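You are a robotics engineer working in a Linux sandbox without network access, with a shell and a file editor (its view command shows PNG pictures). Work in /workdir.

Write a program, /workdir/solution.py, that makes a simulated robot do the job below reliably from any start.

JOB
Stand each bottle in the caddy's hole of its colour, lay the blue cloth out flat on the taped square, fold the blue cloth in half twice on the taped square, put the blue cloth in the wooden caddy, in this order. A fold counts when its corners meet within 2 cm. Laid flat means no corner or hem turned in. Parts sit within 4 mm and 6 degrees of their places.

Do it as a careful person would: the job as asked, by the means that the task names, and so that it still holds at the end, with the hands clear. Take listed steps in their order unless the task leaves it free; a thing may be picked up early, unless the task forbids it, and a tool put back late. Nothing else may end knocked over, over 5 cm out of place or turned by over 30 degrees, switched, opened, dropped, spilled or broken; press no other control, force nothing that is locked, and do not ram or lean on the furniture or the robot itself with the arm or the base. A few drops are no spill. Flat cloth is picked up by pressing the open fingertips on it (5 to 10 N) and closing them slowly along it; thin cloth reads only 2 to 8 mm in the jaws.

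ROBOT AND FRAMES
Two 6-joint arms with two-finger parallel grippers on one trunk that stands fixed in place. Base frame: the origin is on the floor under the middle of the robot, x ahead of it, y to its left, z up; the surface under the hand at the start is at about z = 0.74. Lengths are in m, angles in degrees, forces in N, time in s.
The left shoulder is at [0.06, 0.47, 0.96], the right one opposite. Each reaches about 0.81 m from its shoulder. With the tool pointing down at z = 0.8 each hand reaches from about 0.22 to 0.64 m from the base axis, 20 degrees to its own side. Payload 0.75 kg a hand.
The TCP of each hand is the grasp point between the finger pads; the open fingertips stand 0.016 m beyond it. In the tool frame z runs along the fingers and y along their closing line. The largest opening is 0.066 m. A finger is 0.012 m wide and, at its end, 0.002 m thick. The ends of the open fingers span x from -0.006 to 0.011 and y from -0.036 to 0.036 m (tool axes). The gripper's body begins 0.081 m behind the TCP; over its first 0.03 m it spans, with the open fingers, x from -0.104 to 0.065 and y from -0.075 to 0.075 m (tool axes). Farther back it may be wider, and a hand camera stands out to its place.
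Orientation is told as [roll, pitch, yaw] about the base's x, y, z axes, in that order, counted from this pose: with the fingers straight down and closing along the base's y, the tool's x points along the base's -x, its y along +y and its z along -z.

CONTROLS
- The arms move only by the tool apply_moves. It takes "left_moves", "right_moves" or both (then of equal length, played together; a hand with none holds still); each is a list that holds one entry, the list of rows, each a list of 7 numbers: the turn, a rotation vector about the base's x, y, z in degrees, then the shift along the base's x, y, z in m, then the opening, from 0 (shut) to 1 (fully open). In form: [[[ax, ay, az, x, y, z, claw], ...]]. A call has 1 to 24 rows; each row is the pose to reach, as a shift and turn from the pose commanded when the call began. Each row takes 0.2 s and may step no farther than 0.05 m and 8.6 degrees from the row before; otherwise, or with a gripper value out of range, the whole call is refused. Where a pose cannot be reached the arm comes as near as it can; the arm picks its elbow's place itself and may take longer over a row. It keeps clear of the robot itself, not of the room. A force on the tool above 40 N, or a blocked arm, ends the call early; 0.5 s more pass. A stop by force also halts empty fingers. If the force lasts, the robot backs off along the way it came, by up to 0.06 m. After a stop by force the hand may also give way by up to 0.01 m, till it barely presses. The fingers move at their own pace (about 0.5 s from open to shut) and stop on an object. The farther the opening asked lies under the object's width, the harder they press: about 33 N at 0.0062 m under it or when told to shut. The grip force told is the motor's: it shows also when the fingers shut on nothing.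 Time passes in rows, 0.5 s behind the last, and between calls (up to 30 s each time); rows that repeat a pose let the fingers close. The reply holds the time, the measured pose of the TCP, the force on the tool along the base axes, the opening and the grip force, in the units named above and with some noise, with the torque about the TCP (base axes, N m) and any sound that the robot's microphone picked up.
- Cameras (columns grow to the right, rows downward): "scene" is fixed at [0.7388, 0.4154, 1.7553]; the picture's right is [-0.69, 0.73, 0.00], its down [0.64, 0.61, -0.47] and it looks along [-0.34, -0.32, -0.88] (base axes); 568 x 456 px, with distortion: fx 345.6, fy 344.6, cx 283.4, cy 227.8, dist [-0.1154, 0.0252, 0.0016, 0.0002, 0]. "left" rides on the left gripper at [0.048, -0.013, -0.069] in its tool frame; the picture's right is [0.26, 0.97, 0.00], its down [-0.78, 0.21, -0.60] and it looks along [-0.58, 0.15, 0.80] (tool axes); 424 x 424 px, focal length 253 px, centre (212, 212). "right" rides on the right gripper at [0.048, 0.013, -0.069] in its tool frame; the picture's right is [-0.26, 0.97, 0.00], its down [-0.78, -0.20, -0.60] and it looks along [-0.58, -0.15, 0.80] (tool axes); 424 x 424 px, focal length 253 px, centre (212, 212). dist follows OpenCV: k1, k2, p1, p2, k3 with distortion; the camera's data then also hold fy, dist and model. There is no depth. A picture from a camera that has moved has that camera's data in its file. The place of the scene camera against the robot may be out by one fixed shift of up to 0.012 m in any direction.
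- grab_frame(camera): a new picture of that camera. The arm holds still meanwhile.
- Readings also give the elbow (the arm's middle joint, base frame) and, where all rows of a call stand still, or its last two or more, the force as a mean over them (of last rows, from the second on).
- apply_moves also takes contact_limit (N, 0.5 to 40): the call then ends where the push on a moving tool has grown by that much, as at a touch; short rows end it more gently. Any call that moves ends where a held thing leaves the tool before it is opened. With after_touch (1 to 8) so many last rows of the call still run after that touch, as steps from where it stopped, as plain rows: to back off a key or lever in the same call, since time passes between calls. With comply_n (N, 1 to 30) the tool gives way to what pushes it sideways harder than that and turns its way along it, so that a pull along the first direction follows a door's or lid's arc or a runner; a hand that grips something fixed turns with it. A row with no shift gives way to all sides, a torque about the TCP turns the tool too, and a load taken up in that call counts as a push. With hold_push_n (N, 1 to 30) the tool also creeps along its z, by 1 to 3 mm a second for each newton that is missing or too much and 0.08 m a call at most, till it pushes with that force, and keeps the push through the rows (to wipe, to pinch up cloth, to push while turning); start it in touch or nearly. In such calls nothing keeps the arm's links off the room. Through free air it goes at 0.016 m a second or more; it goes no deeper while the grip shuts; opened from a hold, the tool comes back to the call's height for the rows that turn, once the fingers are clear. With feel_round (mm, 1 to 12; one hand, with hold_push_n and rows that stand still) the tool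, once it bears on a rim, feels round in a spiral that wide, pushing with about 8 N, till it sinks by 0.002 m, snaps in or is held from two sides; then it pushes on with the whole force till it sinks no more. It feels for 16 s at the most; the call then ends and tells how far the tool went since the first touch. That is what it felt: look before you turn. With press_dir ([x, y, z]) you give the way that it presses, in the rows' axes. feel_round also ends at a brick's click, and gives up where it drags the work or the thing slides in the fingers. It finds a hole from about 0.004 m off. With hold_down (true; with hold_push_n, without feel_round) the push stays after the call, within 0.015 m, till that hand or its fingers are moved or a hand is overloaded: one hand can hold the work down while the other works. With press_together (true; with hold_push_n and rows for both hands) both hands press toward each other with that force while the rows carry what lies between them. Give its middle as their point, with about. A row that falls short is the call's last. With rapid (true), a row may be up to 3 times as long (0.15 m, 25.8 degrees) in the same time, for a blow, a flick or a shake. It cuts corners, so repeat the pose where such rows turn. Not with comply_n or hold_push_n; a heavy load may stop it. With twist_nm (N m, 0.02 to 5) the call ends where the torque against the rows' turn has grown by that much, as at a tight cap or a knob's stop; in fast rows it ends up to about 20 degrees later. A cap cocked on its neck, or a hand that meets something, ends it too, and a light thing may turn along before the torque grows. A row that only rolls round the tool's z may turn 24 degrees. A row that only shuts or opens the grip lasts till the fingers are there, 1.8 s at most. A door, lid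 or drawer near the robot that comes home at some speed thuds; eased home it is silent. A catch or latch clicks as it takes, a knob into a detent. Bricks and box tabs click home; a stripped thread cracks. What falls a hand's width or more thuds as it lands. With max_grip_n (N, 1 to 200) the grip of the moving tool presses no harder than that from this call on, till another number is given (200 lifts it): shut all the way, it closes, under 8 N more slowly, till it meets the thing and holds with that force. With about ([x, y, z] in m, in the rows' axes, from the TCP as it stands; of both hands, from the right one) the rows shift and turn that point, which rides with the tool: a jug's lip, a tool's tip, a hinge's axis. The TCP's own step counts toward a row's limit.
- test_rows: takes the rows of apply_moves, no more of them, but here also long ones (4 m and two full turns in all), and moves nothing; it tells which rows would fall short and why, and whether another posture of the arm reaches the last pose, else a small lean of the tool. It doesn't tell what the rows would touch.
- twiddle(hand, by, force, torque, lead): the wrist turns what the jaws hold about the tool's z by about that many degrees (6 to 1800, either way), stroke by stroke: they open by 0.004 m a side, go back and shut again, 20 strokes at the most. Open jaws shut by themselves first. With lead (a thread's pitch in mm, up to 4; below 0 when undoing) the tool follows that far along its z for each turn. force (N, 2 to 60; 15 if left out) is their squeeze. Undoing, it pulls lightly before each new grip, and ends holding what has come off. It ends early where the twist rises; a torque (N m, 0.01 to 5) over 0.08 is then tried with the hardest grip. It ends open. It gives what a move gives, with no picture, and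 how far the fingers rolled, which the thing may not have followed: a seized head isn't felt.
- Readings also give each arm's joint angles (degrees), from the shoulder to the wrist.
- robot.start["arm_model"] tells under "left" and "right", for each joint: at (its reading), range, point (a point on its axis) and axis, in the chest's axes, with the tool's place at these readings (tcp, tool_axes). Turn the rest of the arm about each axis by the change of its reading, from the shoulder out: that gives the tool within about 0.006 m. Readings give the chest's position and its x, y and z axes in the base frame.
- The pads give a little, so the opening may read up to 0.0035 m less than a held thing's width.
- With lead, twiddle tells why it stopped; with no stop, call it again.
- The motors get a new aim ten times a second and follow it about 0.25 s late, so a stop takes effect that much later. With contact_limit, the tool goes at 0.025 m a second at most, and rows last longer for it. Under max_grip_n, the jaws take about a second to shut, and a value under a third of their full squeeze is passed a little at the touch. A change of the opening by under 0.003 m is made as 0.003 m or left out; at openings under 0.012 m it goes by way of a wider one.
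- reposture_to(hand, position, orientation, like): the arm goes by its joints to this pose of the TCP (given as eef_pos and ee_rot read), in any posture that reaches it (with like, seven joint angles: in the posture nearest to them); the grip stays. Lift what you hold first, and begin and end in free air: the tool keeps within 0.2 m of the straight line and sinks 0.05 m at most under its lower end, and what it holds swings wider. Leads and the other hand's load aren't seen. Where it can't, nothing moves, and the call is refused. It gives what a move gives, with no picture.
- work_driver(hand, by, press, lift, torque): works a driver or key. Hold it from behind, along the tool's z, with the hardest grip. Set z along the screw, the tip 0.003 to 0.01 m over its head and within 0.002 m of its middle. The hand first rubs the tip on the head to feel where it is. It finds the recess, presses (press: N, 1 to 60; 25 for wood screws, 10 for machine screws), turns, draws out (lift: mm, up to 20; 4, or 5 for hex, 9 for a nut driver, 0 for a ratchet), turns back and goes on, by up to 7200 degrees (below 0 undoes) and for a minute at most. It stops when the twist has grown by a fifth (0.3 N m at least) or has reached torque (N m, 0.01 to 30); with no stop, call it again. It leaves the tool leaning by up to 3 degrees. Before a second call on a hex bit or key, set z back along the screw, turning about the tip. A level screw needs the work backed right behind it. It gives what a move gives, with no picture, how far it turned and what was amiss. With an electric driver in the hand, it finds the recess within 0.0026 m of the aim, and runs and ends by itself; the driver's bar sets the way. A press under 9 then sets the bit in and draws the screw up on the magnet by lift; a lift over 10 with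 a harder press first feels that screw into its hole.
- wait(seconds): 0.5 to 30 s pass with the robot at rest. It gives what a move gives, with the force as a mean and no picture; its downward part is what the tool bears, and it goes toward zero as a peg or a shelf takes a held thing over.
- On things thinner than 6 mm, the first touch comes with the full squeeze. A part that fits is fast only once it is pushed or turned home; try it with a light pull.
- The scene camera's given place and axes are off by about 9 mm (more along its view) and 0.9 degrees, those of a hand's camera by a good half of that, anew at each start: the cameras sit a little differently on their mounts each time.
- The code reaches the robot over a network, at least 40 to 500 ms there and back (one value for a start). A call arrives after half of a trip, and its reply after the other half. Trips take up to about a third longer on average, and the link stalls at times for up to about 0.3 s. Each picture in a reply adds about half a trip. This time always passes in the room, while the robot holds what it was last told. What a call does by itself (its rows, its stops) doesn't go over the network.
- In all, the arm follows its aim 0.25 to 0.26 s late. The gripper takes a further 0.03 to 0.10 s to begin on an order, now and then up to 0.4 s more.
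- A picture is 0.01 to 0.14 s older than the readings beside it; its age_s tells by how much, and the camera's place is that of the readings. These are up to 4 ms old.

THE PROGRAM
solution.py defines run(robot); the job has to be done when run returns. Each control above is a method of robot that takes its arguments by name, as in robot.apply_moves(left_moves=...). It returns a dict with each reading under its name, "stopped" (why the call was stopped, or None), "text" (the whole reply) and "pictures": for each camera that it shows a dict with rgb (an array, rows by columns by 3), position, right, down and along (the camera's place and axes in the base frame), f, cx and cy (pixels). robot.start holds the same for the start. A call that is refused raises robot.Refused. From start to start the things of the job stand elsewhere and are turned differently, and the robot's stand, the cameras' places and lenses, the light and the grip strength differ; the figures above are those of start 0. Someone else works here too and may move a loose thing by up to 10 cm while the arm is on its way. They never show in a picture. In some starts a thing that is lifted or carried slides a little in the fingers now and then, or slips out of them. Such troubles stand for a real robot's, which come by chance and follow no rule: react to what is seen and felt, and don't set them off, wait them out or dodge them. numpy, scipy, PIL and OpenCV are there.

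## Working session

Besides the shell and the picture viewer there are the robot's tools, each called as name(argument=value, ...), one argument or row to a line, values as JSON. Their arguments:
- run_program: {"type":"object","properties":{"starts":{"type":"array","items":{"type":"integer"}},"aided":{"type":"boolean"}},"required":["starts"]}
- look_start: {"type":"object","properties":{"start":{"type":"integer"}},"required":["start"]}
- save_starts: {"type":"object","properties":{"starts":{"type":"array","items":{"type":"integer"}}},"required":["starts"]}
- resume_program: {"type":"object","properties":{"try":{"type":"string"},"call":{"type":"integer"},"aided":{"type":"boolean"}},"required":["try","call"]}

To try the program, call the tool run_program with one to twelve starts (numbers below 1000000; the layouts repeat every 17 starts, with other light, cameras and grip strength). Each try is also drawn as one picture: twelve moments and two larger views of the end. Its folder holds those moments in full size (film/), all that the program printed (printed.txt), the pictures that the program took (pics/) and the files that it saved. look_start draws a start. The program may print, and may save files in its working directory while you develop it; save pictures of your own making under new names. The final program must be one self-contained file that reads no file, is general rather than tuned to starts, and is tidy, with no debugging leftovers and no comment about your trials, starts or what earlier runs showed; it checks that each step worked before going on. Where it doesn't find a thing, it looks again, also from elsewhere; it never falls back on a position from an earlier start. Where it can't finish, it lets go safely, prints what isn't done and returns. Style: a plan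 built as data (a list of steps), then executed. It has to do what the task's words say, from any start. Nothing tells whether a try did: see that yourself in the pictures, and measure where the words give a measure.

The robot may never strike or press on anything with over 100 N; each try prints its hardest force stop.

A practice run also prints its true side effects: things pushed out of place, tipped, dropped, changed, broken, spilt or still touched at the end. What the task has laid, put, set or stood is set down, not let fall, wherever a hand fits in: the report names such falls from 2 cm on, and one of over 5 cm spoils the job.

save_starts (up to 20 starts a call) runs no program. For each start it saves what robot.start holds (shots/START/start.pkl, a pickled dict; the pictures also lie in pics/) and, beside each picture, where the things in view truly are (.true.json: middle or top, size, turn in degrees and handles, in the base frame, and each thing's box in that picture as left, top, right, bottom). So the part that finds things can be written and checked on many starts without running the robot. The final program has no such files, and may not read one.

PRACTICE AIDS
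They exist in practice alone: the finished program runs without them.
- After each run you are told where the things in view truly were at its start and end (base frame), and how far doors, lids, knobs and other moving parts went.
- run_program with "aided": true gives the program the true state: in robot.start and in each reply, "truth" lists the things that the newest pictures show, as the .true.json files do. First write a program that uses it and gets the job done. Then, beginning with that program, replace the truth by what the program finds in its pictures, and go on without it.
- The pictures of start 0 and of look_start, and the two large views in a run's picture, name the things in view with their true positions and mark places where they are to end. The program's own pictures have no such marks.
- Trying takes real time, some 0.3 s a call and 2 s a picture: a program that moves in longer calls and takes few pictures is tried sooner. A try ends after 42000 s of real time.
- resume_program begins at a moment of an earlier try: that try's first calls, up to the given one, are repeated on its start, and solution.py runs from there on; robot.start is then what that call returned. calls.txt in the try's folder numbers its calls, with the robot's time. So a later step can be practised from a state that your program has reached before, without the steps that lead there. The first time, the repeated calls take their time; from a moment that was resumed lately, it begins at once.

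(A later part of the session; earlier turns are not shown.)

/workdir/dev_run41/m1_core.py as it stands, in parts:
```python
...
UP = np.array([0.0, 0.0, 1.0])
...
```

run_program(
  starts=[88,89,90,91,92,93,94,95,96,97,98,99],
  aided=true,
)

```text
start 88: the program ran to its end; ended at 1217 s after 655 calls; force stops 0; side effects: none; picture: runs/041_start88/film.png
truly, at the start (base frame, m): white squeeze bottle middle [0.279, -0.382, 0.794], turned 180.0 degrees; violet squeeze bottle middle [0.289, -0.243, 0.794], turned 179.0 degrees; teal squeeze bottle middle [0.269, -0.492, 0.794], turned 163.0 degrees; black squeeze bottle middle [0.28, -0.326, 0.794], turned 83.0 degrees; blue cloth middle [0.623, 0.333, 0.756], its own corners [[0.648, 0.353, 0.741], [0.702, 0.299, 0.742], [0.635, 0.267, 0.743], [0.523, 0.42, 0.741]], 35% lying open; taped square top [0.432, 0.0, 0.74], turned -90.0 degrees; wooden caddy top [0.475, -0.35, 0.745], turned -90.0 degrees; wooden caddy middle [0.447, -0.35, 0.756], turned -90.0 degrees; yellow t-shirt middle [0.367, 0.338, 0.762], its own corners (two of the hem, then the upper outer ends) [[0.344, 0.389, 0.743], [0.373, 0.334, 0.742], [0.305, 0.306, 0.741], [0.482, 0.382, 0.741]], the middle of its top edge [0.402, 0.293, 0.742], 22% lying open
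truly, at the end (base frame, m): white squeeze bottle middle [0.363, -0.267, 0.799], turned -138.0 degrees; violet squeeze bottle middle [0.363, -0.323, 0.799], turned -130.0 degrees; teal squeeze bottle middle [0.365, -0.379, 0.799], turned -144.0 degrees; black squeeze bottle middle [0.364, -0.434, 0.799], turned 107.0 degrees; blue cloth middle [0.48, -0.354, 0.751], its own corners [[0.547, -0.3, 0.752], [0.539, -0.295, 0.758], [0.544, -0.309, 0.77], [0.533, -0.286, 0.746]], 26% lying open; taped square top [0.432, 0.0, 0.74], turned -90.0 degrees; wooden caddy top [0.475, -0.35, 0.745], turned -90.0 degrees; canvas post middle [0.342, 0.506, 0.766], turned 180.0 degrees; yellow t-shirt middle [0.367, 0.338, 0.762], its own corners (two of the hem, then the upper outer ends) [[0.344, 0.389, 0.743], [0.373, 0.334, 0.742], [0.305, 0.306, 0.741], [0.482, 0.382, 0.741]], the middle of its top edge [0.402, 0.293, 0.742], 22% lying open; canvas post middle [0.392, 0.506, 0.766], turned 180.0 degrees; steel ball middle [0.342, 0.554, 0.76], turned 180.0 degrees; canvas post middle [0.442, 0.506, 0.766], turned 180.0 degrees; steel ball middle [0.392, 0.554, 0.76], turned 180.0 degrees; wooden caddy middle [0.446, -0.35, 0.756], turned -90.0 degrees; steel ball middle [0.442, 0.554, 0.76], turned 180.0 degrees; canvas post middle [0.492, 0.506, 0.766], turned 180.0 degrees
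lay the cloth flat on the square: a pose is out of reach

start 89: the program ran to its end; ended at 1062 s after 618 calls; force stops 0; side effects: none; picture: runs/041_start89/film.png
truly, at the start (base frame, m): white squeeze bottle middle [0.262, -0.423, 0.794], turned -178.0 degrees; violet squeeze bottle middle [0.267, -0.244, 0.794], turned -176.0 degrees; teal squeeze bottle middle [0.321, -0.581, 0.794], turned -15.0 degrees; black squeeze bottle middle [0.277, -0.345, 0.794], turned -172.0 degrees; blue cloth middle [0.567, 0.361, 0.757], its own corners [[0.593, 0.371, 0.741], [0.634, 0.263, 0.763], [0.587, 0.404, 0.767], [0.513, 0.47, 0.742]], 31% lying open; taped square top [0.432, 0.0, 0.74], turned -90.0 degrees; wooden caddy top [0.475, -0.35, 0.745], turned -90.0 degrees; wooden caddy middle [0.447, -0.35, 0.756], turned -90.0 degrees; yellow t-shirt middle [0.367, 0.338, 0.762], its own corners (two of the hem, then the upper outer ends) [[0.344, 0.389, 0.743], [0.373, 0.334, 0.742], [0.305, 0.306, 0.741], [0.482, 0.382, 0.741]], the middle of its top edge [0.402, 0.293, 0.742], 22% lying open
truly, at the end (base frame, m): white squeeze bottle middle [0.366, -0.267, 0.799], turned -137.0 degrees; violet squeeze bottle middle [0.364, -0.323, 0.799], turned -166.0 degrees; teal squeeze bottle middle [0.364, -0.379, 0.799], turned 54.0 degrees; black squeeze bottle middle [0.364, -0.435, 0.799], turned -154.0 degrees; blue cloth middle [0.474, 0.007, 0.748], its own corners [[0.333, -0.03, 0.743], [0.521, -0.124, 0.746], [0.541, 0.11, 0.788], [0.539, 0.091, 0.764]], 56% lying open; taped square top [0.432, 0.0, 0.74], turned -90.0 degrees; wooden caddy top [0.475, -0.35, 0.745], turned -90.0 degrees; canvas post middle [0.342, 0.506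, 0.766], turned 180.0 degrees; yellow t-shirt middle [0.367, 0.338, 0.762], its own corners (two of the hem, then the upper outer ends) [[0.344, 0.389, 0.743], [0.373, 0.334, 0.742], [0.305, 0.306, 0.741], [0.482, 0.382, 0.741]], the middle of its top edge [0.402, 0.293, 0.742], 22% lying open; canvas post middle [0.392, 0.506, 0.766], turned 180.0 degrees; canvas post middle [0.442, 0.506, 0.766], turned 180.0 degrees; wooden caddy middle [0.447, -0.35, 0.756], turned -90.0 degrees; canvas post middle [0.492, 0.506, 0.766], turned 180.0 degrees; parts board middle [0.442, 0.53, 0.746], turned -90.0 degrees; hand knob middle [0.544, 0.506, 0.76], turned 180.0 degrees; steel ball middle [0.542, 0.554, 0.76], turned 180.0 degrees
stand each bottle in its hole: the white bottle may have been moved
lay the cloth flat on the square: the fingers have not caught the cloth
lay the cloth flat on the square: the fingers have not caught the cloth

start 90: the program ran to its end; ended at 1042 s after 527 calls; force stops 0; side effects: none; picture: runs/041_start90/film.png
truly, at the start (base frame, m): white squeeze bottle middle [0.276, -0.516, 0.794], turned -152.0 degrees; violet squeeze bottle middle [0.338, -0.51, 0.794], turned -76.0 degrees; teal squeeze bottle middle [0.28, -0.378, 0.794], turned -115.0 degrees; black squeeze bottle middle [0.271, -0.316, 0.794], turned 177.0 degrees; blue cloth middle [0.596, 0.331, 0.756], its own corners [[0.639, 0.333, 0.741], [0.644, 0.198, 0.741], [0.507, 0.393, 0.776], [0.528, 0.427, 0.741]], 39% lying open; taped square top [0.432, 0.0, 0.74], turned -90.0 degrees; wooden caddy top [0.475, -0.35, 0.745], turned -90.0 degrees; wooden caddy middle [0.447, -0.35, 0.756], turned -90.0 degrees; yellow t-shirt middle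 [0.367, 0.338, 0.762], its own corners (two of the hem, then the upper outer ends) [[0.344, 0.389, 0.743], [0.373, 0.334, 0.742], [0.305, 0.306, 0.741], [0.482, 0.382, 0.741]], the middle of its top edge [0.402, 0.293, 0.742], 22% lying open
truly, at the end (base frame, m): white squeeze bottle middle [0.365, -0.267, 0.799], turned -147.0 degrees; violet squeeze bottle middle [0.366, -0.323, 0.799], turned -82.0 degrees; teal squeeze bottle middle [0.365, -0.379, 0.799], turned -91.0 degrees; black squeeze bottle middle [0.366, -0.433, 0.799], turned -173.0 degrees; blue cloth middle [0.515, 0.094, 0.745], its own corners [[0.514, 0.117, 0.742], [0.521, 0.259, 0.759], [0.345, 0.103, 0.741], [0.534, -0.079, 0.757]], 76% lying open; taped square top [0.432, 0.0, 0.74], turned -90.0 degrees; wooden caddy top [0.475, -0.35, 0.745], turned -90.0 degrees; canvas post middle [0.342, 0.506, 0.766], turned 180.0 degrees; canvas post middle [0.392, 0.506, 0.766], turned 180.0 degrees; steel ball middle [0.342, 0.554, 0.76], turned 180.0 degrees; steel ball middle [0.392, 0.554, 0.76], turned 180.0 degrees; canvas post middle [0.442, 0.506, 0.766], turned 180.0 degrees; steel ball middle [0.442, 0.554, 0.76], turned 180.0 degrees; wooden caddy middle [0.447, -0.35, 0.756], turned -90.0 degrees; parts board middle [0.442, 0.53, 0.746], turned -90.0 degrees; yellow t-shirt middle [0.367, 0.338, 0.762], its own corners (two of the hem, then the upper outer ends) [[0.344, 0.389, 0.743], [0.373, 0.334, 0.742], [0.305, 0.306, 0.741], [0.482, 0.382, 0.741]], the middle of its top edge [0.402, 0.293, 0.742], 22% lying open
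stand each bottle in its hole: the white bottle may have been moved

start 91: the program ran to its end; ended at 1122 s after 592 calls; force stops 0; side effects: none; picture: runs/041_start91/film.png
truly, at the start (base frame, m): white squeeze bottle middle [0.298, -0.535, 0.794], turned 150.0 degrees; violet squeeze bottle middle [0.272, -0.218, 0.794], turned -29.0 degrees; teal squeeze bottle middle [0.29, -0.399, 0.794], turned -151.0 degrees; black squeeze bottle middle [0.271, -0.299, 0.794], turned -49.0 degrees; blue cloth middle [0.616, 0.323, 0.758], its own corners [[0.647, 0.342, 0.741], [0.705, 0.318, 0.743], [0.512, 0.32, 0.764], [0.514, 0.376, 0.741]], 28% lying open; taped square top [0.432, 0.0, 0.74], turned -90.0 degrees; wooden caddy top [0.475, -0.35, 0.745], turned -90.0 degrees; wooden caddy middle [0.447, -0.35, 0.756], turned -90.0 degrees; yellow t-shirt middle [0.367, 0.338, 0.762], its own corners (two of the hem, then the upper outer ends) [[0.344, 0.389, 0.743], [0.373, 0.334, 0.742], [0.305, 0.306, 0.741], [0.482, 0.382, 0.741]], the middle of its top edge [0.402, 0.293, 0.742], 22% lying open
truly, at the end (base frame, m): white squeeze bottle middle [0.365, -0.267, 0.799], turned -149.0 degrees; violet squeeze bottle middle [0.365, -0.323, 0.799], turned 16.0 degrees; teal squeeze bottle middle [0.365, -0.379, 0.799], turned -121.0 degrees; black squeeze bottle middle [0.364, -0.434, 0.799], turned -40.0 degrees; blue cloth middle [0.526, -0.089, 0.746], its own corners [[0.423, -0.139, 0.741], [0.542, 0.029, 0.741], [0.454, 0.032, 0.741], [0.493, -0.231, 0.752]], 52% lying open; taped square top [0.432, 0.0, 0.74], turned -90.0 degrees; wooden caddy top [0.475, -0.35, 0.745], turned -90.0 degrees; canvas post middle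 [0.342, 0.506, 0.766], turned 180.0 degrees; yellow t-shirt middle [0.367, 0.338, 0.762], its own corners (two of the hem, then the upper outer ends) [[0.344, 0.389, 0.743], [0.373, 0.334, 0.742], [0.305, 0.306, 0.741], [0.482, 0.382, 0.741]], the middle of its top edge [0.402, 0.293, 0.742], 22% lying open; canvas post middle [0.392, 0.506, 0.766], turned 180.0 degrees; steel ball middle [0.342, 0.554, 0.76], turned 180.0 degrees; canvas post middle [0.442, 0.506, 0.766], turned 180.0 degrees; wooden caddy middle [0.447, -0.35, 0.756], turned -90.0 degrees; steel ball middle [0.392, 0.554, 0.76], turned 180.0 degrees; steel ball middle [0.442, 0.554, 0.76], turned 180.0 degrees; canvas post middle [0.492, 0.506, 0.766], turned 180.0 degrees
stand each bottle in its hole: the bottle has slid down in the fingers
lay the cloth flat on the square: the trailing cloth shows no tip to take
lay the cloth flat on the square: the trailing cloth shows no tip to take
lay the cloth flat on the square: the trailing cloth shows no tip to take

start 92: the program ran to its end; ended at 1203 s after 607 calls; force stops 0; side effects: none; picture: runs/041_start92/film.png
truly, at the start (base frame, m): white squeeze bottle middle [0.281, -0.391, 0.794], turned -109.0 degrees; violet squeeze bottle middle [0.271, -0.212, 0.794], turned -37.0 degrees; teal squeeze bottle middle [0.373, -0.566, 0.794], turned 80.0 degrees; black squeeze bottle middle [0.283, -0.311, 0.794], turned 166.0 degrees; blue cloth middle [0.623, 0.342, 0.758], its own corners [[0.656, 0.337, 0.741], [0.698, 0.291, 0.743], [0.625, 0.294, 0.758], [0.539, 0.437, 0.741]], 28% lying open; taped square top [0.432, 0.0, 0.74], turned -90.0 degrees; wooden caddy top [0.475, -0.35, 0.745], turned -90.0 degrees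; wooden caddy middle [0.447, -0.35, 0.756], turned -90.0 degrees; yellow t-shirt middle [0.367, 0.338, 0.762], its own corners (two of the hem, then the upper outer ends) [[0.344, 0.389, 0.743], [0.373, 0.334, 0.742], [0.305, 0.306, 0.741], [0.482, 0.382, 0.741]], the middle of its top edge [0.402, 0.293, 0.742], 22% lying open
truly, at the end (base frame, m): white squeeze bottle middle [0.364, -0.267, 0.799], turned -75.0 degrees; violet squeeze bottle middle [0.365, -0.323, 0.799], turned -42.0 degrees; teal squeeze bottle middle [0.364, -0.379, 0.799], turned 144.0 degrees; black squeeze bottle middle [0.364, -0.434, 0.799], turned 178.0 degrees; blue cloth middle [0.523, -0.003, 0.744], its own corners [[0.436, -0.101, 0.741], [0.432, -0.1, 0.742], [0.506, 0.131, 0.743], [0.526, 0.109, 0.741]], 48% lying open; taped square top [0.432, 0.0, 0.74], turned -90.0 degrees; wooden caddy top [0.475, -0.35, 0.745], turned -90.0 degrees; canvas post middle [0.342, 0.506, 0.766], turned 180.0 degrees; yellow t-shirt middle [0.367, 0.338, 0.762], its own corners (two of the hem, then the upper outer ends) [[0.344, 0.389, 0.743], [0.373, 0.334, 0.742], [0.305, 0.306, 0.741], [0.482, 0.382, 0.741]], the middle of its top edge [0.402, 0.293, 0.742], 22% lying open; canvas post middle [0.392, 0.506, 0.766], turned 180.0 degrees; canvas post middle [0.442, 0.506, 0.766], turned 180.0 degrees; wooden caddy middle [0.447, -0.35, 0.756], turned -90.0 degrees; canvas post middle [0.492, 0.506, 0.766], turned 180.0 degrees; parts board middle [0.442, 0.53, 0.746], turned -90.0 degrees; steel ball middle [0.492, 0.554, 0.76], turned -180.0 degrees; hand knob middle [0.544, 0.506, 0.76], turned -180.0 degrees
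stand each bottle in its hole: the white bottle may have been moved
lay the cloth flat on the square: the cloth is not in the fingers

start 93: the program ran to its end; ended at 1151 s after 542 calls; force stops 0; side effects: none; picture: runs/041_start93/film.png
truly, at the start (base frame, m): white squeeze bottle middle [0.284, -0.285, 0.794], turned -177.0 degrees; violet squeeze bottle middle [0.286, -0.228, 0.794], turned -152.0 degrees; teal squeeze bottle middle [0.267, -0.426, 0.794], turned 76.0 degrees; black squeeze bottle middle [0.28, -0.522, 0.794], turned -153.0 degrees; blue cloth middle [0.6, 0.345, 0.753], its own corners [[0.631, 0.347, 0.741], [0.679, 0.306, 0.741], [0.56, 0.266, 0.741], [0.505, 0.451, 0.741]], 37% lying open; taped square top [0.432, 0.0, 0.74], turned -90.0 degrees; wooden caddy top [0.475, -0.35, 0.745], turned -90.0 degrees; wooden caddy middle [0.447, -0.35, 0.756], turned -90.0 degrees; yellow t-shirt middle [0.367, 0.338, 0.762], its own corners (two of the hem, then the upper outer ends) [[0.344, 0.389, 0.743], [0.373, 0.334, 0.742], [0.305, 0.306, 0.741], [0.482, 0.382, 0.741]], the middle of its top edge [0.402, 0.293, 0.742], 22% lying open
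truly, at the end (base frame, m): white squeeze bottle middle [0.365, -0.267, 0.799], turned -164.0 degrees; violet squeeze bottle middle [0.364, -0.322, 0.799], turned -154.0 degrees; teal squeeze bottle middle [0.365, -0.378, 0.799], turned 114.0 degrees; black squeeze bottle middle [0.364, -0.434, 0.799], turned -92.0 degrees; blue cloth middle [0.501, -0.126, 0.745], its own corners [[0.572, -0.063, 0.742], [0.539, -0.059, 0.75], [0.554, -0.059, 0.741], [0.587, -0.09, 0.741]], 29% lying open; taped square top [0.432, 0.0, 0.74], turned -90.0 degrees; wooden caddy top [0.476, -0.35, 0.745], turned -90.0 degrees; canvas post middle [0.342, 0.506, 0.766], turned 180.0 degrees; yellow t-shirt middle [0.367, 0.338, 0.762], its own corners (two of the hem, then the upper outer ends) [[0.344, 0.389, 0.743], [0.373, 0.334, 0.742], [0.305, 0.306, 0.741], [0.482, 0.382, 0.742]], the middle of its top edge [0.402, 0.293, 0.742], 22% lying open; canvas post middle [0.392, 0.506, 0.766], turned 180.0 degrees; steel ball middle [0.342, 0.554, 0.76], turned 180.0 degrees; canvas post middle [0.442, 0.506, 0.766], turned 180.0 degrees; wooden caddy middle [0.447, -0.35, 0.756], turned -90.0 degrees; steel ball middle [0.392, 0.554, 0.76], turned 180.0 degrees; steel ball middle [0.442, 0.554, 0.76], turned 180.0 degrees; canvas post middle [0.492, 0.506, 0.766], turned 180.0 degrees
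stand each bottle in its hole: stopped in row 4 (right hand): the held thing left the tool; the commanded pose is now the measured one
lay the cloth flat on the square: the fingers have not caught the cloth
lay the cloth flat on the square: the fingers have not caught the cloth
lay the cloth flat on the square: the fingers have not caught the cloth
lay the cloth flat on the square: the fingers have not caught the cloth
lay the cloth flat on the square: the trailing cloth shows no tip to take

start 94: the program ran to its end; ended at 1166 s after 639 calls; force stops 0; side effects: none; picture: runs/041_start94/film.png
truly, at the start (base frame, m): white squeeze bottle middle [0.274, -0.414, 0.794], turned 14.0 degrees; violet squeeze bottle middle [0.274, -0.293, 0.794], turned -92.0 degrees; teal squeeze bottle middle [0.306, -0.534, 0.794], turned 5.0 degrees; black squeeze bottle middle [0.29, -0.352, 0.794], turned -5.0 degrees; blue cloth middle [0.567, 0.361, 0.757], its own corners [[0.593, 0.371, 0.741], [0.634, 0.263, 0.763], [0.587, 0.404, 0.767], [0.513, 0.47, 0.742]], 31% lying open; taped square top [0.432, 0.0, 0.74], turned -90.0 degrees; wooden caddy top [0.475, -0.35, 0.745], turned -90.0 degrees; wooden caddy middle [0.447, -0.35, 0.756], turned -90.0 degrees; yellow t-shirt middle [0.367, 0.338, 0.762], its own corners (two of the hem, then the upper outer ends) [[0.344, 0.389, 0.743], [0.373, 0.334, 0.742], [0.305, 0.306, 0.741], [0.482, 0.382, 0.741]], the middle of its top edge [0.402, 0.293, 0.742], 22% lying open
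truly, at the end (base frame, m): white squeeze bottle middle [0.365, -0.266, 0.799], turned 52.0 degrees; violet squeeze bottle middle [0.365, -0.323, 0.799], turned 28.0 degrees; teal squeeze bottle middle [0.366, -0.378, 0.799], turned 76.0 degrees; black squeeze bottle middle [0.364, -0.433, 0.799], turned 14.0 degrees; blue cloth middle [0.483, -0.338, 0.749], its own corners [[0.544, -0.281, 0.746], [0.533, -0.273, 0.753], [0.538, -0.272, 0.749], [0.543, -0.273, 0.748]], 26% lying open; taped square top [0.432, 0.0, 0.74], turned -90.0 degrees; wooden caddy top [0.476, -0.35, 0.745], turned -90.0 degrees; canvas post middle [0.342, 0.506, 0.766], turned 180.0 degrees; yellow t-shirt middle [0.367, 0.338, 0.762], its own corners (two of the hem, then the upper outer ends) [[0.344, 0.389, 0.743], [0.373, 0.334, 0.742], [0.305, 0.306, 0.741], [0.482, 0.382, 0.741]], the middle of its top edge [0.402, 0.293, 0.742], 22% lying open; canvas post middle [0.392, 0.506, 0.766], turned 180.0 degrees; steel ball middle [0.342, 0.554, 0.76], turned 180.0 degrees; canvas post middle [0.442, 0.506, 0.766], turned 180.0 degrees; wooden caddy middle [0.447, -0.35, 0.756], turned -90.0 degrees; steel ball middle [0.392, 0.554, 0.76], turned -180.0 degrees; steel ball middle [0.442, 0.554, 0.76], turned -180.0 degrees; canvas post middle [0.492, 0.506, 0.766], turned 180.0 degrees
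stand each bottle in its hole: the white bottle may have been moved
lay the cloth flat on the square: the cloth's edge is not where it was

start 95: the program ran to its end; ended at 1209 s after 685 calls; force stops 0; side effects: none; picture: runs/041_start95/film.png
truly, at the start (base frame, m): white squeeze bottle middle [0.264, -0.428, 0.794], turned 82.0 degrees; violet squeeze bottle middle [0.285, -0.254, 0.794], turned 159.0 degrees; teal squeeze bottle middle [0.341, -0.55, 0.794], turned 38.0 degrees; black squeeze bottle middle [0.295, -0.314, 0.794], turned 176.0 degrees; blue cloth middle [0.613, 0.335, 0.762], its own corners [[0.635, 0.347, 0.741], [0.659, 0.232, 0.741], [0.653, 0.345, 0.798], [0.528, 0.386, 0.741]], 30% lying open; taped square top [0.432, 0.0, 0.74], turned -90.0 degrees; wooden caddy top [0.475, -0.35, 0.745], turned -90.0 degrees; wooden caddy middle [0.447, -0.35, 0.756], turned -90.0 degrees; yellow t-shirt middle [0.367, 0.338, 0.762], its own corners (two of the hem, then the upper outer ends) [[0.344, 0.389, 0.743], [0.373, 0.334, 0.742], [0.305, 0.306, 0.741], [0.482, 0.382, 0.741]], the middle of its top edge [0.402, 0.293, 0.742], 22% lying open
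truly, at the end (base frame, m): white squeeze bottle middle [0.365, -0.267, 0.799], turned 114.0 degrees; violet squeeze bottle middle [0.365, -0.321, 0.799], turned -28.0 degrees; teal squeeze bottle middle [0.366, -0.379, 0.799], turned 100.0 degrees; black squeeze bottle middle [0.366, -0.435, 0.799], turned -142.0 degrees; blue cloth middle [0.375, -0.021, 0.749], its own corners [[0.273, -0.011, 0.741], [0.329, 0.054, 0.743], [0.331, 0.052, 0.744], [0.285, -0.036, 0.744]], 32% lying open; taped square top [0.432, 0.0, 0.74], turned -90.0 degrees; wooden caddy top [0.476, -0.35, 0.745], turned -90.0 degrees; canvas post middle [0.342, 0.506, 0.766], turned 180.0 degrees; yellow t-shirt middle [0.367, 0.338, 0.762], its own corners (two of the hem, then the upper outer ends) [[0.344, 0.389, 0.743], [0.373, 0.334, 0.742], [0.305, 0.306, 0.741], [0.482, 0.382, 0.741]], the middle of its top edge [0.402, 0.293, 0.742], 22% lying open; canvas post middle [0.392, 0.506, 0.766], turned 180.0 degrees; steel ball middle [0.342, 0.554, 0.76], turned 180.0 degrees; canvas post middle [0.442, 0.506, 0.766], turned 180.0 degrees; wooden caddy middle [0.447, -0.35, 0.756], turned -90.0 degrees; steel ball middle [0.392, 0.554, 0.76], turned -180.0 degrees; steel ball middle [0.442, 0.554, 0.76], turned -180.0 degrees; canvas post middle [0.492, 0.506, 0.766], turned 180.0 degrees
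stand each bottle in its hole: the white bottle may have been moved
fold the cloth in half: the cloth is not in the fingers
lay the cloth flat on the square: the fingers have not caught the cloth

start 96: the program ran to its end; ended at 1132 s after 629 calls; force stops 0; side effects: none; picture: runs/041_start96/film.png
truly, at the start (base frame, m): white squeeze bottle middle [0.369, -0.534, 0.794], turned -125.0 degrees; violet squeeze bottle middle [0.317, -0.239, 0.794], turned 8.0 degrees; teal squeeze bottle middle [0.319, -0.426, 0.794], turned -178.0 degrees; black squeeze bottle middle [0.318, -0.329, 0.794], turned -60.0 degrees; blue cloth middle [0.66, 0.342, 0.756], its own corners [[0.686, 0.364, 0.741], [0.733, 0.297, 0.755], [0.724, 0.338, 0.794], [0.547, 0.42, 0.741]], 32% lying open; taped square top [0.482, 0.0, 0.74], turned -90.0 degrees; wooden caddy top [0.525, -0.35, 0.745], turned -90.0 degrees; wooden caddy middle [0.497, -0.35, 0.756], turned -90.0 degrees; yellow t-shirt middle [0.417, 0.338, 0.762], its own corners (two of the hem, then the upper outer ends) [[0.394, 0.389, 0.743], [0.423, 0.334, 0.742], [0.355, 0.306, 0.741], [0.532, 0.382, 0.741]], the middle of its top edge [0.452, 0.293, 0.742], 22% lying open
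truly, at the end (base frame, m): white squeeze bottle middle [0.415, -0.267, 0.799], turned -64.0 degrees; violet squeeze bottle middle [0.415, -0.323, 0.799], turned 17.0 degrees; teal squeeze bottle middle [0.416, -0.379, 0.799], turned -133.0 degrees; black squeeze bottle middle [0.415, -0.433, 0.799], turned -43.0 degrees; blue cloth middle [0.554, 0.012, 0.744], its own corners [[0.597, 0.204, 0.751], [0.467, -0.018, 0.749], [0.598, -0.176, 0.75], [0.483, 0.018, 0.741]], 50% lying open; taped square top [0.482, 0.0, 0.74], turned -90.0 degrees; wooden caddy top [0.525, -0.35, 0.745], turned -90.0 degrees; canvas post middle [0.392, 0.506, 0.766], turned 180.0 degrees; yellow t-shirt middle [0.417, 0.338, 0.762], its own corners (two of the hem, then the upper outer ends) [[0.394, 0.389, 0.743], [0.423, 0.334, 0.742], [0.355, 0.306, 0.741], [0.532, 0.382, 0.741]], the middle of its top edge [0.452, 0.293, 0.742], 22% lying open; canvas post middle [0.442, 0.506, 0.766], turned 180.0 degrees; steel ball middle [0.392, 0.554, 0.76], turned 180.0 degrees; wooden caddy middle [0.497, -0.35, 0.756], turned -90.0 degrees; canvas post middle [0.492, 0.506, 0.766], turned 180.0 degrees; steel ball middle [0.442, 0.554, 0.76], turned -180.0 degrees; steel ball middle [0.492, 0.554, 0.76], turned -180.0 degrees; canvas post middle [0.542, 0.506, 0.766], turned 180.0 degrees
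stand each bottle in its hole: the white bottle may have been moved

start 97: the program ran to its end; ended at 1065 s after 642 calls; force stops 0; side effects: none; picture: runs/041_start97/film.png
truly, at the start (base frame, m): white squeeze bottle middle [0.323, -0.564, 0.794], turned -179.0 degrees; violet squeeze bottle middle [0.273, -0.246, 0.794], turned -94.0 degrees; teal squeeze bottle middle [0.274, -0.399, 0.794], turned -169.0 degrees; black squeeze bottle middle [0.286, -0.313, 0.794], turned 179.0 degrees; blue cloth middle [0.593, 0.301, 0.752], its own corners [[0.635, 0.321, 0.741], [0.625, 0.212, 0.741], [0.561, 0.204, 0.746], [0.503, 0.41, 0.741]], 47% lying open; taped square top [0.432, 0.0, 0.74], turned -90.0 degrees; wooden caddy top [0.475, -0.35, 0.745], turned -90.0 degrees; wooden caddy middle [0.447, -0.35, 0.756], turned -90.0 degrees; yellow t-shirt middle [0.367, 0.338, 0.762], its own corners (two of the hem, then the upper outer ends) [[0.344, 0.389, 0.743], [0.373, 0.334, 0.742], [0.305, 0.306, 0.741], [0.482, 0.382, 0.741]], the middle of its top edge [0.402, 0.293, 0.742], 22% lying open
truly, at the end (base frame, m): white squeeze bottle middle [0.364, -0.267, 0.799], turned -111.0 degrees; violet squeeze bottle middle [0.365, -0.323, 0.799], turned -64.0 degrees; teal squeeze bottle middle [0.365, -0.379, 0.799], turned -139.0 degrees; black squeeze bottle middle [0.364, -0.433, 0.799], turned -178.0 degrees; blue cloth middle [0.353, -0.021, 0.747], its own corners [[0.416, 0.035, 0.743], [0.215, -0.003, 0.701], [0.383, 0.015, 0.742], [0.513, -0.088, 0.751]], 62% lying open; taped square top [0.432, 0.0, 0.74], turned -90.0 degrees; wooden caddy top [0.475, -0.35, 0.745], turned -90.0 degrees; canvas post middle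 [0.342, 0.506, 0.766], turned 180.0 degrees; yellow t-shirt middle [0.367, 0.338, 0.762], its own corners (two of the hem, then the upper outer ends) [[0.344, 0.389, 0.743], [0.373, 0.334, 0.742], [0.305, 0.306, 0.741], [0.482, 0.382, 0.741]], the middle of its top edge [0.402, 0.293, 0.742], 22% lying open; canvas post middle [0.392, 0.506, 0.766], turned 180.0 degrees; steel ball middle [0.342, 0.554, 0.76], turned 180.0 degrees; wooden caddy middle [0.447, -0.35, 0.756], turned -90.0 degrees; canvas post middle [0.442, 0.506, 0.766], turned 180.0 degrees; steel ball middle [0.392, 0.554, 0.76], turned 180.0 degrees; steel ball middle [0.442, 0.554, 0.76], turned 180.0 degrees; canvas post middle [0.492, 0.506, 0.766], turned 180.0 degrees
stand each bottle in its hole: the bottle has slid down in the fingers
lay the cloth flat on the square: the trailing cloth shows no tip to take
lay the cloth flat on the square: the cloth is not in the fingers
lay the cloth flat on the square: the trailing cloth shows no tip to take
lay the cloth flat on the square: the cloth is not in the fingers

start 98: the program ran to its end; ended at 1110 s after 593 calls; force stops 0; side effects: none; picture: runs/041_start98/film.png
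truly, at the start (base frame, m): white squeeze bottle middle [0.359, -0.512, 0.794], turned 157.0 degrees; violet squeeze bottle middle [0.267, -0.386, 0.794], turned 134.0 degrees; teal squeeze bottle middle [0.286, -0.487, 0.794], turned -68.0 degrees; black squeeze bottle middle [0.267, -0.251, 0.794], turned 152.0 degrees; blue cloth middle [0.598, 0.334, 0.755], its own corners [[0.63, 0.341, 0.741], [0.674, 0.286, 0.743], [0.562, 0.406, 0.765], [0.497, 0.418, 0.741]], 32% lying open; taped square top [0.432, 0.0, 0.74], turned -90.0 degrees; wooden caddy top [0.475, -0.35, 0.745], turned -90.0 degrees; wooden caddy middle [0.447, -0.35, 0.756], turned -90.0 degrees; yellow t-shirt middle [0.367, 0.338, 0.762], its own corners (two of the hem, then the upper outer ends) [[0.344, 0.389, 0.743], [0.373, 0.334, 0.742], [0.305, 0.306, 0.741], [0.482, 0.382, 0.741]], the middle of its top edge [0.402, 0.293, 0.742], 22% lying open
truly, at the end (base frame, m): white squeeze bottle middle [0.365, -0.267, 0.799], turned -141.0 degrees; violet squeeze bottle middle [0.364, -0.322, 0.799], turned 158.0 degrees; teal squeeze bottle middle [0.364, -0.378, 0.799], turned -16.0 degrees; black squeeze bottle middle [0.364, -0.433, 0.799], turned 151.0 degrees; blue cloth middle [0.499, -0.004, 0.743], its own corners [[0.459, 0.137, 0.741], [0.452, -0.135, 0.741], [0.436, -0.149, 0.743], [0.43, 0.118, 0.748]], 55% lying open; taped square top [0.432, 0.0, 0.74], turned -90.0 degrees; wooden caddy top [0.475, -0.35, 0.745], turned -90.0 degrees; canvas post middle [0.342, 0.506, 0.766], turned 180.0 degrees; yellow t-shirt middle [0.367, 0.338, 0.762], its own corners (two of the hem, then the upper outer ends) [[0.344, 0.389, 0.743], [0.373, 0.334, 0.742], [0.305, 0.306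, 0.741], [0.482, 0.382, 0.741]], the middle of its top edge [0.402, 0.293, 0.742], 22% lying open; canvas post middle [0.392, 0.506, 0.766], turned 180.0 degrees; steel ball middle [0.342, 0.554, 0.76], turned 180.0 degrees; canvas post middle [0.442, 0.506, 0.766], turned 180.0 degrees; wooden caddy middle [0.447, -0.35, 0.756], turned -90.0 degrees; steel ball middle [0.392, 0.554, 0.76], turned 180.0 degrees; steel ball middle [0.442, 0.554, 0.76], turned 180.0 degrees; canvas post middle [0.492, 0.506, 0.766], turned 180.0 degrees
stand each bottle in its hole: the white bottle may have been moved
lay the cloth flat on the square: the fingers have not caught the cloth
lay the cloth flat on the square: the fingers have not caught the cloth
lay the cloth flat on the square: the fingers have not caught the cloth

start 99: the program ran to its end; ended at 1100 s after 584 calls; force stops 0; side effects: none; picture: runs/041_start99/film.png
truly, at the start (base frame, m): white squeeze bottle middle [0.286, -0.322, 0.794], turned 165.0 degrees; violet squeeze bottle middle [0.288, -0.26, 0.794], turned -25.0 degrees; teal squeeze bottle middle [0.261, -0.401, 0.794], turned -76.0 degrees; black squeeze bottle middle [0.409, -0.543, 0.794], turned -70.0 degrees; blue cloth middle [0.635, 0.33, 0.752], its own corners [[0.654, 0.331, 0.741], [0.69, 0.265, 0.741], [0.663, 0.388, 0.743], [0.557, 0.447, 0.741]], 32% lying open; taped square top [0.432, 0.0, 0.74], turned -90.0 degrees; wooden caddy top [0.475, -0.35, 0.745], turned -90.0 degrees; wooden caddy middle [0.447, -0.35, 0.756], turned -90.0 degrees; yellow t-shirt middle [0.367, 0.338, 0.762], its own corners (two of the hem, then the upper outer ends) [[0.344, 0.389, 0.743], [0.373, 0.334, 0.742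], [0.305, 0.306, 0.741], [0.482, 0.382, 0.741]], the middle of its top edge [0.402, 0.293, 0.742], 22% lying open
truly, at the end (base frame, m): white squeeze bottle middle [0.365, -0.267, 0.799], turned 134.0 degrees; violet squeeze bottle middle [0.366, -0.322, 0.799], turned -23.0 degrees; teal squeeze bottle middle [0.365, -0.379, 0.799], turned -49.0 degrees; black squeeze bottle middle [0.364, -0.433, 0.799], turned -11.0 degrees; blue cloth middle [0.527, -0.015, 0.747], its own corners [[0.453, 0.033, 0.741], [0.523, 0.116, 0.741], [0.391, -0.027, 0.741], [0.522, -0.18, 0.741]], 52% lying open; taped square top [0.432, 0.0, 0.74], turned -90.0 degrees; wooden caddy top [0.476, -0.35, 0.745], turned -90.0 degrees; canvas post middle [0.342, 0.506, 0.766], turned 180.0 degrees; yellow t-shirt middle [0.367, 0.338, 0.762], its own corners (two of the hem, then the upper outer ends) [[0.344, 0.389, 0.743], [0.373, 0.334, 0.742], [0.305, 0.306, 0.741], [0.482, 0.382, 0.741]], the middle of its top edge [0.402, 0.293, 0.742], 22% lying open; canvas post middle [0.392, 0.506, 0.766], turned 180.0 degrees; steel ball middle [0.342, 0.554, 0.76], turned 180.0 degrees; canvas post middle [0.442, 0.506, 0.766], turned 180.0 degrees; wooden caddy middle [0.447, -0.35, 0.756], turned -90.0 degrees; steel ball middle [0.392, 0.554, 0.76], turned -180.0 degrees; steel ball middle [0.442, 0.554, 0.76], turned -180.0 degrees; canvas post middle [0.492, 0.506, 0.766], turned 180.0 degrees
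lay the cloth flat on the square: the cloth is not in the fingers
```

```bash
cd /workdir/dev; cat > t86.py <<'E'
"""compact timeline of a run: one line per start"""
import sys,re,glob,ast
import numpy as np
from scipy.spatial.distance import pdist
run=int(sys.argv[1])
for f in sorted(glob.glob(f'/workdir/runs/{run:03d}_start*/out.txt'),key=lambda f:int(re.findall(r'start(\d+)',f)[0])):
    out=[];last=None
    for l in open(f):
        m=re.match(r'\[(\d+) t=([\d.]+)\] +(.*)',l)
        if not m: continue
        n,t,x=int(m[1]),float(m[2]),m[3]
        if x.startswith('SURVEY'):
            o=x.split()[2]; C=re.search(r'\[\[.*?\]\]',x)
            if last in('F2','F1') and C and o!='None':
                C=np.array(ast.literal_eval(C[0])); D=np.sort(pdist(C))
                out.append(f"({round(D[1])})" if last=='F1' else f"(({round(D[-1])}))")
            else: out.append(f"{float(x.split('area ')[1].split()[0])*100:.0f}")
            last=None
        elif x.startswith('END'):
            e=re.search(r'\]\] (\[.*?\])',x); out.append('END'+(str(max(ast.literal_eval(e[1]))) if e else ''))
        else:
            for k,c in (('FETCH','fe'),('OPEN UP','O'),('TRAIL','t'),('SPREAD','S'),('UNCURL','u'),('FOLD 1','F1'),('FOLD 2','F2'),('STOW','STOW'),('MISHAP','!'),('DONE stand',f'B@{t:.0f}'),('DONE lay',f'FLAT@{t:.0f}'),('AGAIN','|\n     ')):
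                if x.startswith(k): out.append(c+(f'[{n}]' if c[0]=='F' and c[1] in '12' else '')); last=c
    print(re.findall(r'start(\d+)',f)[0],' '.join(out))
E
python3 t86.py 41
```

```text
88 B@171 8 fe 36 O ! 49 O t 52 S 96 FLAT@372 F1[212] (7) F2[233] ((17)) STOW END36 |
      7 fe 14 O t 82 S 97 u 97 FLAT@700 F1[391] (8) F2[413] ((45)) |
      O t 34 O t 81 S 82 S 95 u 96 FLAT@1060 F1[579] (15) F2[600] ((36)) STOW END35 |
     
89 ! B@163 6 fe 22 O t 41 O t 53 O ! 54 O t 49 S 96 FLAT@488 F1[292] (9) F2[313] ((16)) |
      O t 54 S 83 S 98 u 98 FLAT@726 F1[429] (12) F2[448] ((14)) STOW END28 |
      7 fe 17 O ! 18 O t t 47 S 52
90 ! B@320 37 fe 23 O t 87 S 86 S 65 S 83 S 82 O t 63 O t 43 O t 63 O t 37 O t 40 O t 66
91 ! B@211 10 fe 26 O t 47 O t 68 O t 46 O ! 35 O t t 60 S 77 S 95 u 96 FLAT@756 F1[401] (13) F2[422] ((24)) STOW END29 |
      6 fe 23 O ! 28 O ! 25 O t 49
92 ! B@204 5 fe 19 O t ! 44 O t 67 S 98 u 98 u 97 u 97 S 97 S 97 S 85 O t t 91 S 96 S 97 FLAT@887 F1[458] (9) F2[479] ((15)) STOW END11 |
      5 fe 22 O t t 45
93 ! B@228 8 fe 23 O ! 27 O t 68 S 97 FLAT@431 F1[213] (3) F2[234] ((10)) |
      O t t 37 O t 51 S 98 FLAT@790 F1[375] (8) F2[393] ((23)) STOW END49 |
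      5 fe 25 O ! 25 O ! 26 O ! 26 O ! 26
94 ! B@168 6 fe 25 O t 46 S 96 S 98 u 98 u 98 FLAT@428 F1[250] (7) F2[271] ((26)) |
      O t 54 S 97 FLAT@638 F1[360] (62) F2[381] ((76)) |
      O t 46 S ! 46 S 41 O t 51 O t 97 u 97 FLAT@1013 F1[561] (14) F2[579] ((15)) STOW END15 |
     
95 ! B@181 10 fe 23 O t 44 O t 61 S 96 FLAT@435 F1[250] ! 90 S 87 S 97 u 97 FLAT@572 F1[337] (8) F2[358] ((22)) |
      O t 60 S 95 FLAT@760 F1[440] (9) F2[461] ((20)) STOW END52 7 END52 |
      7 fe 24 O t 62 S ! 64 S 97 FLAT@1115 F1[639] (11) F2[660] ((100)) |
     
96 ! B@190 6 fe 20 O t t 32 O t 70 S 82 S 92 S 85 S 77 O t 53 O t 75 O t 50 O t 48 O t 50 O t 45 O t 45 O t 47
97 ! B@180 23 fe 22 O t t 47 O t 49 S 48 O t ! 26 O t ! 33 O t 59 S 98 FLAT@642 F1[393] (9) F2[414] ((19)) |
      O ! 23 O t 46 S 96 u 97 u 97 FLAT@905 F1[550] (6) F2[568] ((134)) |
      O t t ! 58
98 ! B@197 8 fe 22 O ! 22 O t 57 O ! 63 O ! 68 O t 59 S 97 FLAT@508 F1[270] (17) F2[288] ((32)) |
      O t 62 S 97 u 97 FLAT@733 F1[385] (11) F2[406] ((15)) |
      O t 49 S 51 S 46 S 45 S 45 O t 53
99 B@166 5 fe 22 O t ! 32 O t 59 S 97 u 97 S 98 FLAT@477 F1[259] (5) F2[279] ((18)) |
      O t 61 S 84 S 84 S 83 S 96 FLAT@812 F1[435] (12) F2[456] ((25)) END25 25 STOW END33 |
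      7 fe 32 O t 51
```

```bash
cd /workdir/dev; cat > t87.py <<'E'
"""tent folds of a run"""
import sys,re,glob,ast
import numpy as np
from scipy.spatial.distance import pdist
run=int(sys.argv[1])
def C_of(x): return np.array(ast.literal_eval(re.search(r'\[\[.*?\]\]',x)[0]))
for f in sorted(glob.glob(f'/workdir/runs/{run:03d}_start*/out.txt'),key=lambda f:int(re.findall(r'start(\d+)',f)[0])):
    L=[re.sub(r'^\[(\d+) t=[\d.]+\] +',r'\1 ',l.strip()) for l in open(f)]
    for i,l in enumerate(L):
        if ' FOLD 2' not in l: continue
        before=[x for x in L[:i] if ' SURVEY' in x][-1]
        j=next((j for j in range(i,len(L)) if ' SURVEY' in L[j]),None)
        if j is None: continue
        seg=L[i:j+3]; get=lambda k: next((x for x in seg if x.split(' ',1)[1].startswith(k)),'')
        C0=C_of(before); C1=C_of(L[j])
        way=np.array([np.cos(np.radians(-22)),np.sin(np.radians(-22))]); ac=np.array([-way[1],way[0]])
        order=np.argsort(C0[:,:2]@ac); R=order[:2][np.argsort(C0[order[:2],2])]; Lf=order[2:][np.argsort(C0[order[2:],2])]
        idx=[Lf[0],Lf[1],R[1],R[0]]
        d0=[(np.round((C0[b,:2]-C0[a,:2])@np.c_[way,ac]).astype(int).tolist(),int(C0[a,2]),int(C0[b,2])) for a,b in (Lf,R)]
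        rel=(C1[idx]-np.r_[C1[idx[0],:2],0]).tolist()
        tr=ast.literal_eval(l[l.index('{'):]) if '{' in l else {}
        ex=get('excess')
        print(re.findall(r'start(\d+)',f)[0],l.split()[0],'max',round(pdist(C1).max()),'|',*tr.values(),'| sp',re.findall(r'op ([\d.]+)',get('shut'))[:1],'arch',get('arch').split()[2:3],'| half',d0,'->',rel[0][2],rel[1:],re.findall(r'\] \[(.*?)\]',ex)[:1],re.findall(r'\]\] area.*\], (-?\d+), (\[.*\])\]',L[j]))
E
python3 t87.py 41 | tr -d "'" | sed 's/, /,/g'
```

```text
88 233 max 17 | 0.0 0.015 0.058 16.0 | sp [3.2] arch [4.2] | half [([0,-4],1,6),([1,-5],1,2)] -> 3 [[14,3,1],[0,2,5],[-2,0,4]] [3.9 0.8] [(-4,[4,8,7,5])]
88 413 max 45 | 1.0 0.015 0.05 24.0 | sp [3.4] arch [4.4] | half [([-1,2],3,4),([-2,-1],1,9)] -> 1 [[42,-4,1],[0,-2,7],[-3,-9,2]] [2.  3.9] [(-7,[7,9,5,5])]
88 600 max 36 | 0.0 0.015 0.058 24.0 | sp [3.2] arch [4.8] | half [([4,-9],1,12),([2,-3],6,9)] -> 3 [[23,4,1],[6,-8,30],[-5,-7,10]] [4.9 1.1] [(-9,[12,9,10,10])]
89 313 max 16 | 0.0 0.015 0.05 16.0 | sp [3.3] arch [4.2] | half [([1,1],1,10),([-2,-5],5,6)] -> 2 [[9,3,1],[4,-1,9],[-2,-5,9]] [8.7 1.4] [(-5,[8,8,7,7])]
89 448 max 14 | 1.0 0.01 0.05 24.0 | sp [3.3] arch [4.4] | half [([3,8],1,9),([-2,9],1,2)] -> 7 [[5,1,1],[11,2,9],[-3,2,9]] [6.4 0.3] [(-6,[5,8,6,7])]
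91 422 max 24 | 1.0 0.01 0.05 16.0 | sp [3.2] arch [13.6] | half [([1,-6],3,4),([-1,-12],10,15)] -> 1 [[17,6,4],[9,9,17],[19,8,14]] [ 5.9 10.1] [(-4,[9,12,14,14])]
92 479 max 15 | 0.0 0.01 0.058 16.0 | sp [3.5] arch [4.4] | half [([-1,3],1,2),([2,8],1,3)] -> 4 [[5,1,3],[8,-6,7],[-7,-6,4]] [6.9 3.5] [(-5,[5,8,9,8])]
93 234 max 10 | 0.0 0.01 0.058 24.0 | sp [3.2] arch [3.8] | half [([1,2],6,7),([2,1],1,3)] -> 1 [[9,0,1],[8,3,6],[2,6,3]] [1.1 4.2] [(-14,[6,9,6,4])]
93 393 max 23 | 1.0 0.015 0.05 16.0 | sp [3.1] arch [4.2] | half [([1,-1],1,9),([-2,5],6,7)] -> 4 [[8,2,1],[-1,-6,12],[-9,-10,10]] [8.7 5.2] [(-5,[6,10,11,9])]
94 271 max 26 | 0.0 0.015 0.058 24.0 | sp [3.3] arch [4.2] | half [([0,-3],1,5),([1,-4],2,8)] -> 1 [[12,-20,1],[-6,-4,12],[-8,-9,5]] [3.9 4.7] [(-8,[8,10,7,9])]
94 381 max 76 | 1.0 0.015 0.058 24.0 | sp [3.6] arch [4.2] | half [([0,-1],1,3),([-46,-42],2,5)] -> 6 [[64,-31,1],[-4,3,8],[-2,-36,3]] [0.2 1.9] [(-7,[7,8,6,6])]
94 579 max 15 | 1.0 0.01 0.05 24.0 | sp [3.3] arch [3.9] | half [([1,-3],1,15),([2,-1],1,2)] -> 3 [[10,-1,1],[-2,-8,7],[-3,-4,3]] [3.7 4.5] [(-8,[4,8,8,8])]
95 358 max 22 | 0.0 0.015 0.058 24.0 | sp [3.3] arch [4.1] | half [([-2,-7],1,2),([3,-1],1,4)] -> 1 [[15,4,4],[6,-1,9],[-3,-8,2]] [1.9 6.9] [(-7,[10,9,8,8])]
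95 461 max 20 | 0.0 0.015 0.05 24.0 | sp [3.3] arch [4.1] | half [([4,-7],3,6),([2,0],1,3)] -> 4 [[12,1,3],[9,-4,10],[-1,-13,8]] [1.  9.8] [(-5,[8,8,7,4])]
95 660 max 100 | 0.0 0.015 0.058 24.0 | sp [3.3] arch [2.2] | half [([2,5],1,11),([4,1],1,3)] -> 4 [[46,88,4],[44,90,3],[-12,25,1]] [23.7 49.4] [(23,[25,39,33,37])]
97 414 max 19 | 1.0 0.015 0.05 24.0 | sp [3.8] arch [5.3] | half [([-2,-1],1,2),([-5,-5],9,13)] -> 4 [[7,3,1],[-2,3,15],[1,-9,14]] [0.5 7.2] [(-3,[8,10,6,7])]
97 568 max 134 | 0.0 0.015 0.058 16.0 | sp [3.4] arch [8.2] | half [([1,-5],1,5),([1,-4],1,5)] -> 1 [[104,84,10],[52,87,1],[1,2,2]] [29.7 40.8] [(3,[38,35,4,50])]
98 288 max 32 | 1.0 0.01 0.05 16.0 | sp [3.2] arch [5.0] | half [([9,-5],1,15),([1,-1],1,3)] -> 7 [[8,3,1],[-2,-6,7],[-11,-20,12]] [3.9 2.4] [(-6,[4,7,11,11])]
98 406 max 15 | 0.0 0.01 0.05 16.0 | sp [3.2] arch [5.4] | half [([1,-4],1,11),([3,1],2,5)] -> 11 [[7,2,1],[3,-5,13],[-2,-5,10]] [ 6.1 -1.3] [(-4,[3,10,11,9])]
99 279 max 18 | 0.0 0.015 0.058 16.0 | sp [3.6] arch [4.0] | half [([2,-5],1,3),([-1,0],5,9)] -> 1 [[12,2,2],[-2,-2,13],[-4,-2,8]] [2.8 3.7] [(-6,[4,7,9,8])]
99 456 max 25 | 1.0 0.01 0.058 24.0 | sp [3.2] arch [4.0] | half [([-1,7],1,2),([-1,7],1,10)] -> 1 [[16,10,2],[8,0,15],[-5,-3,5]] [7.  7.7] [(-12,[12,7,11,15])]
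```

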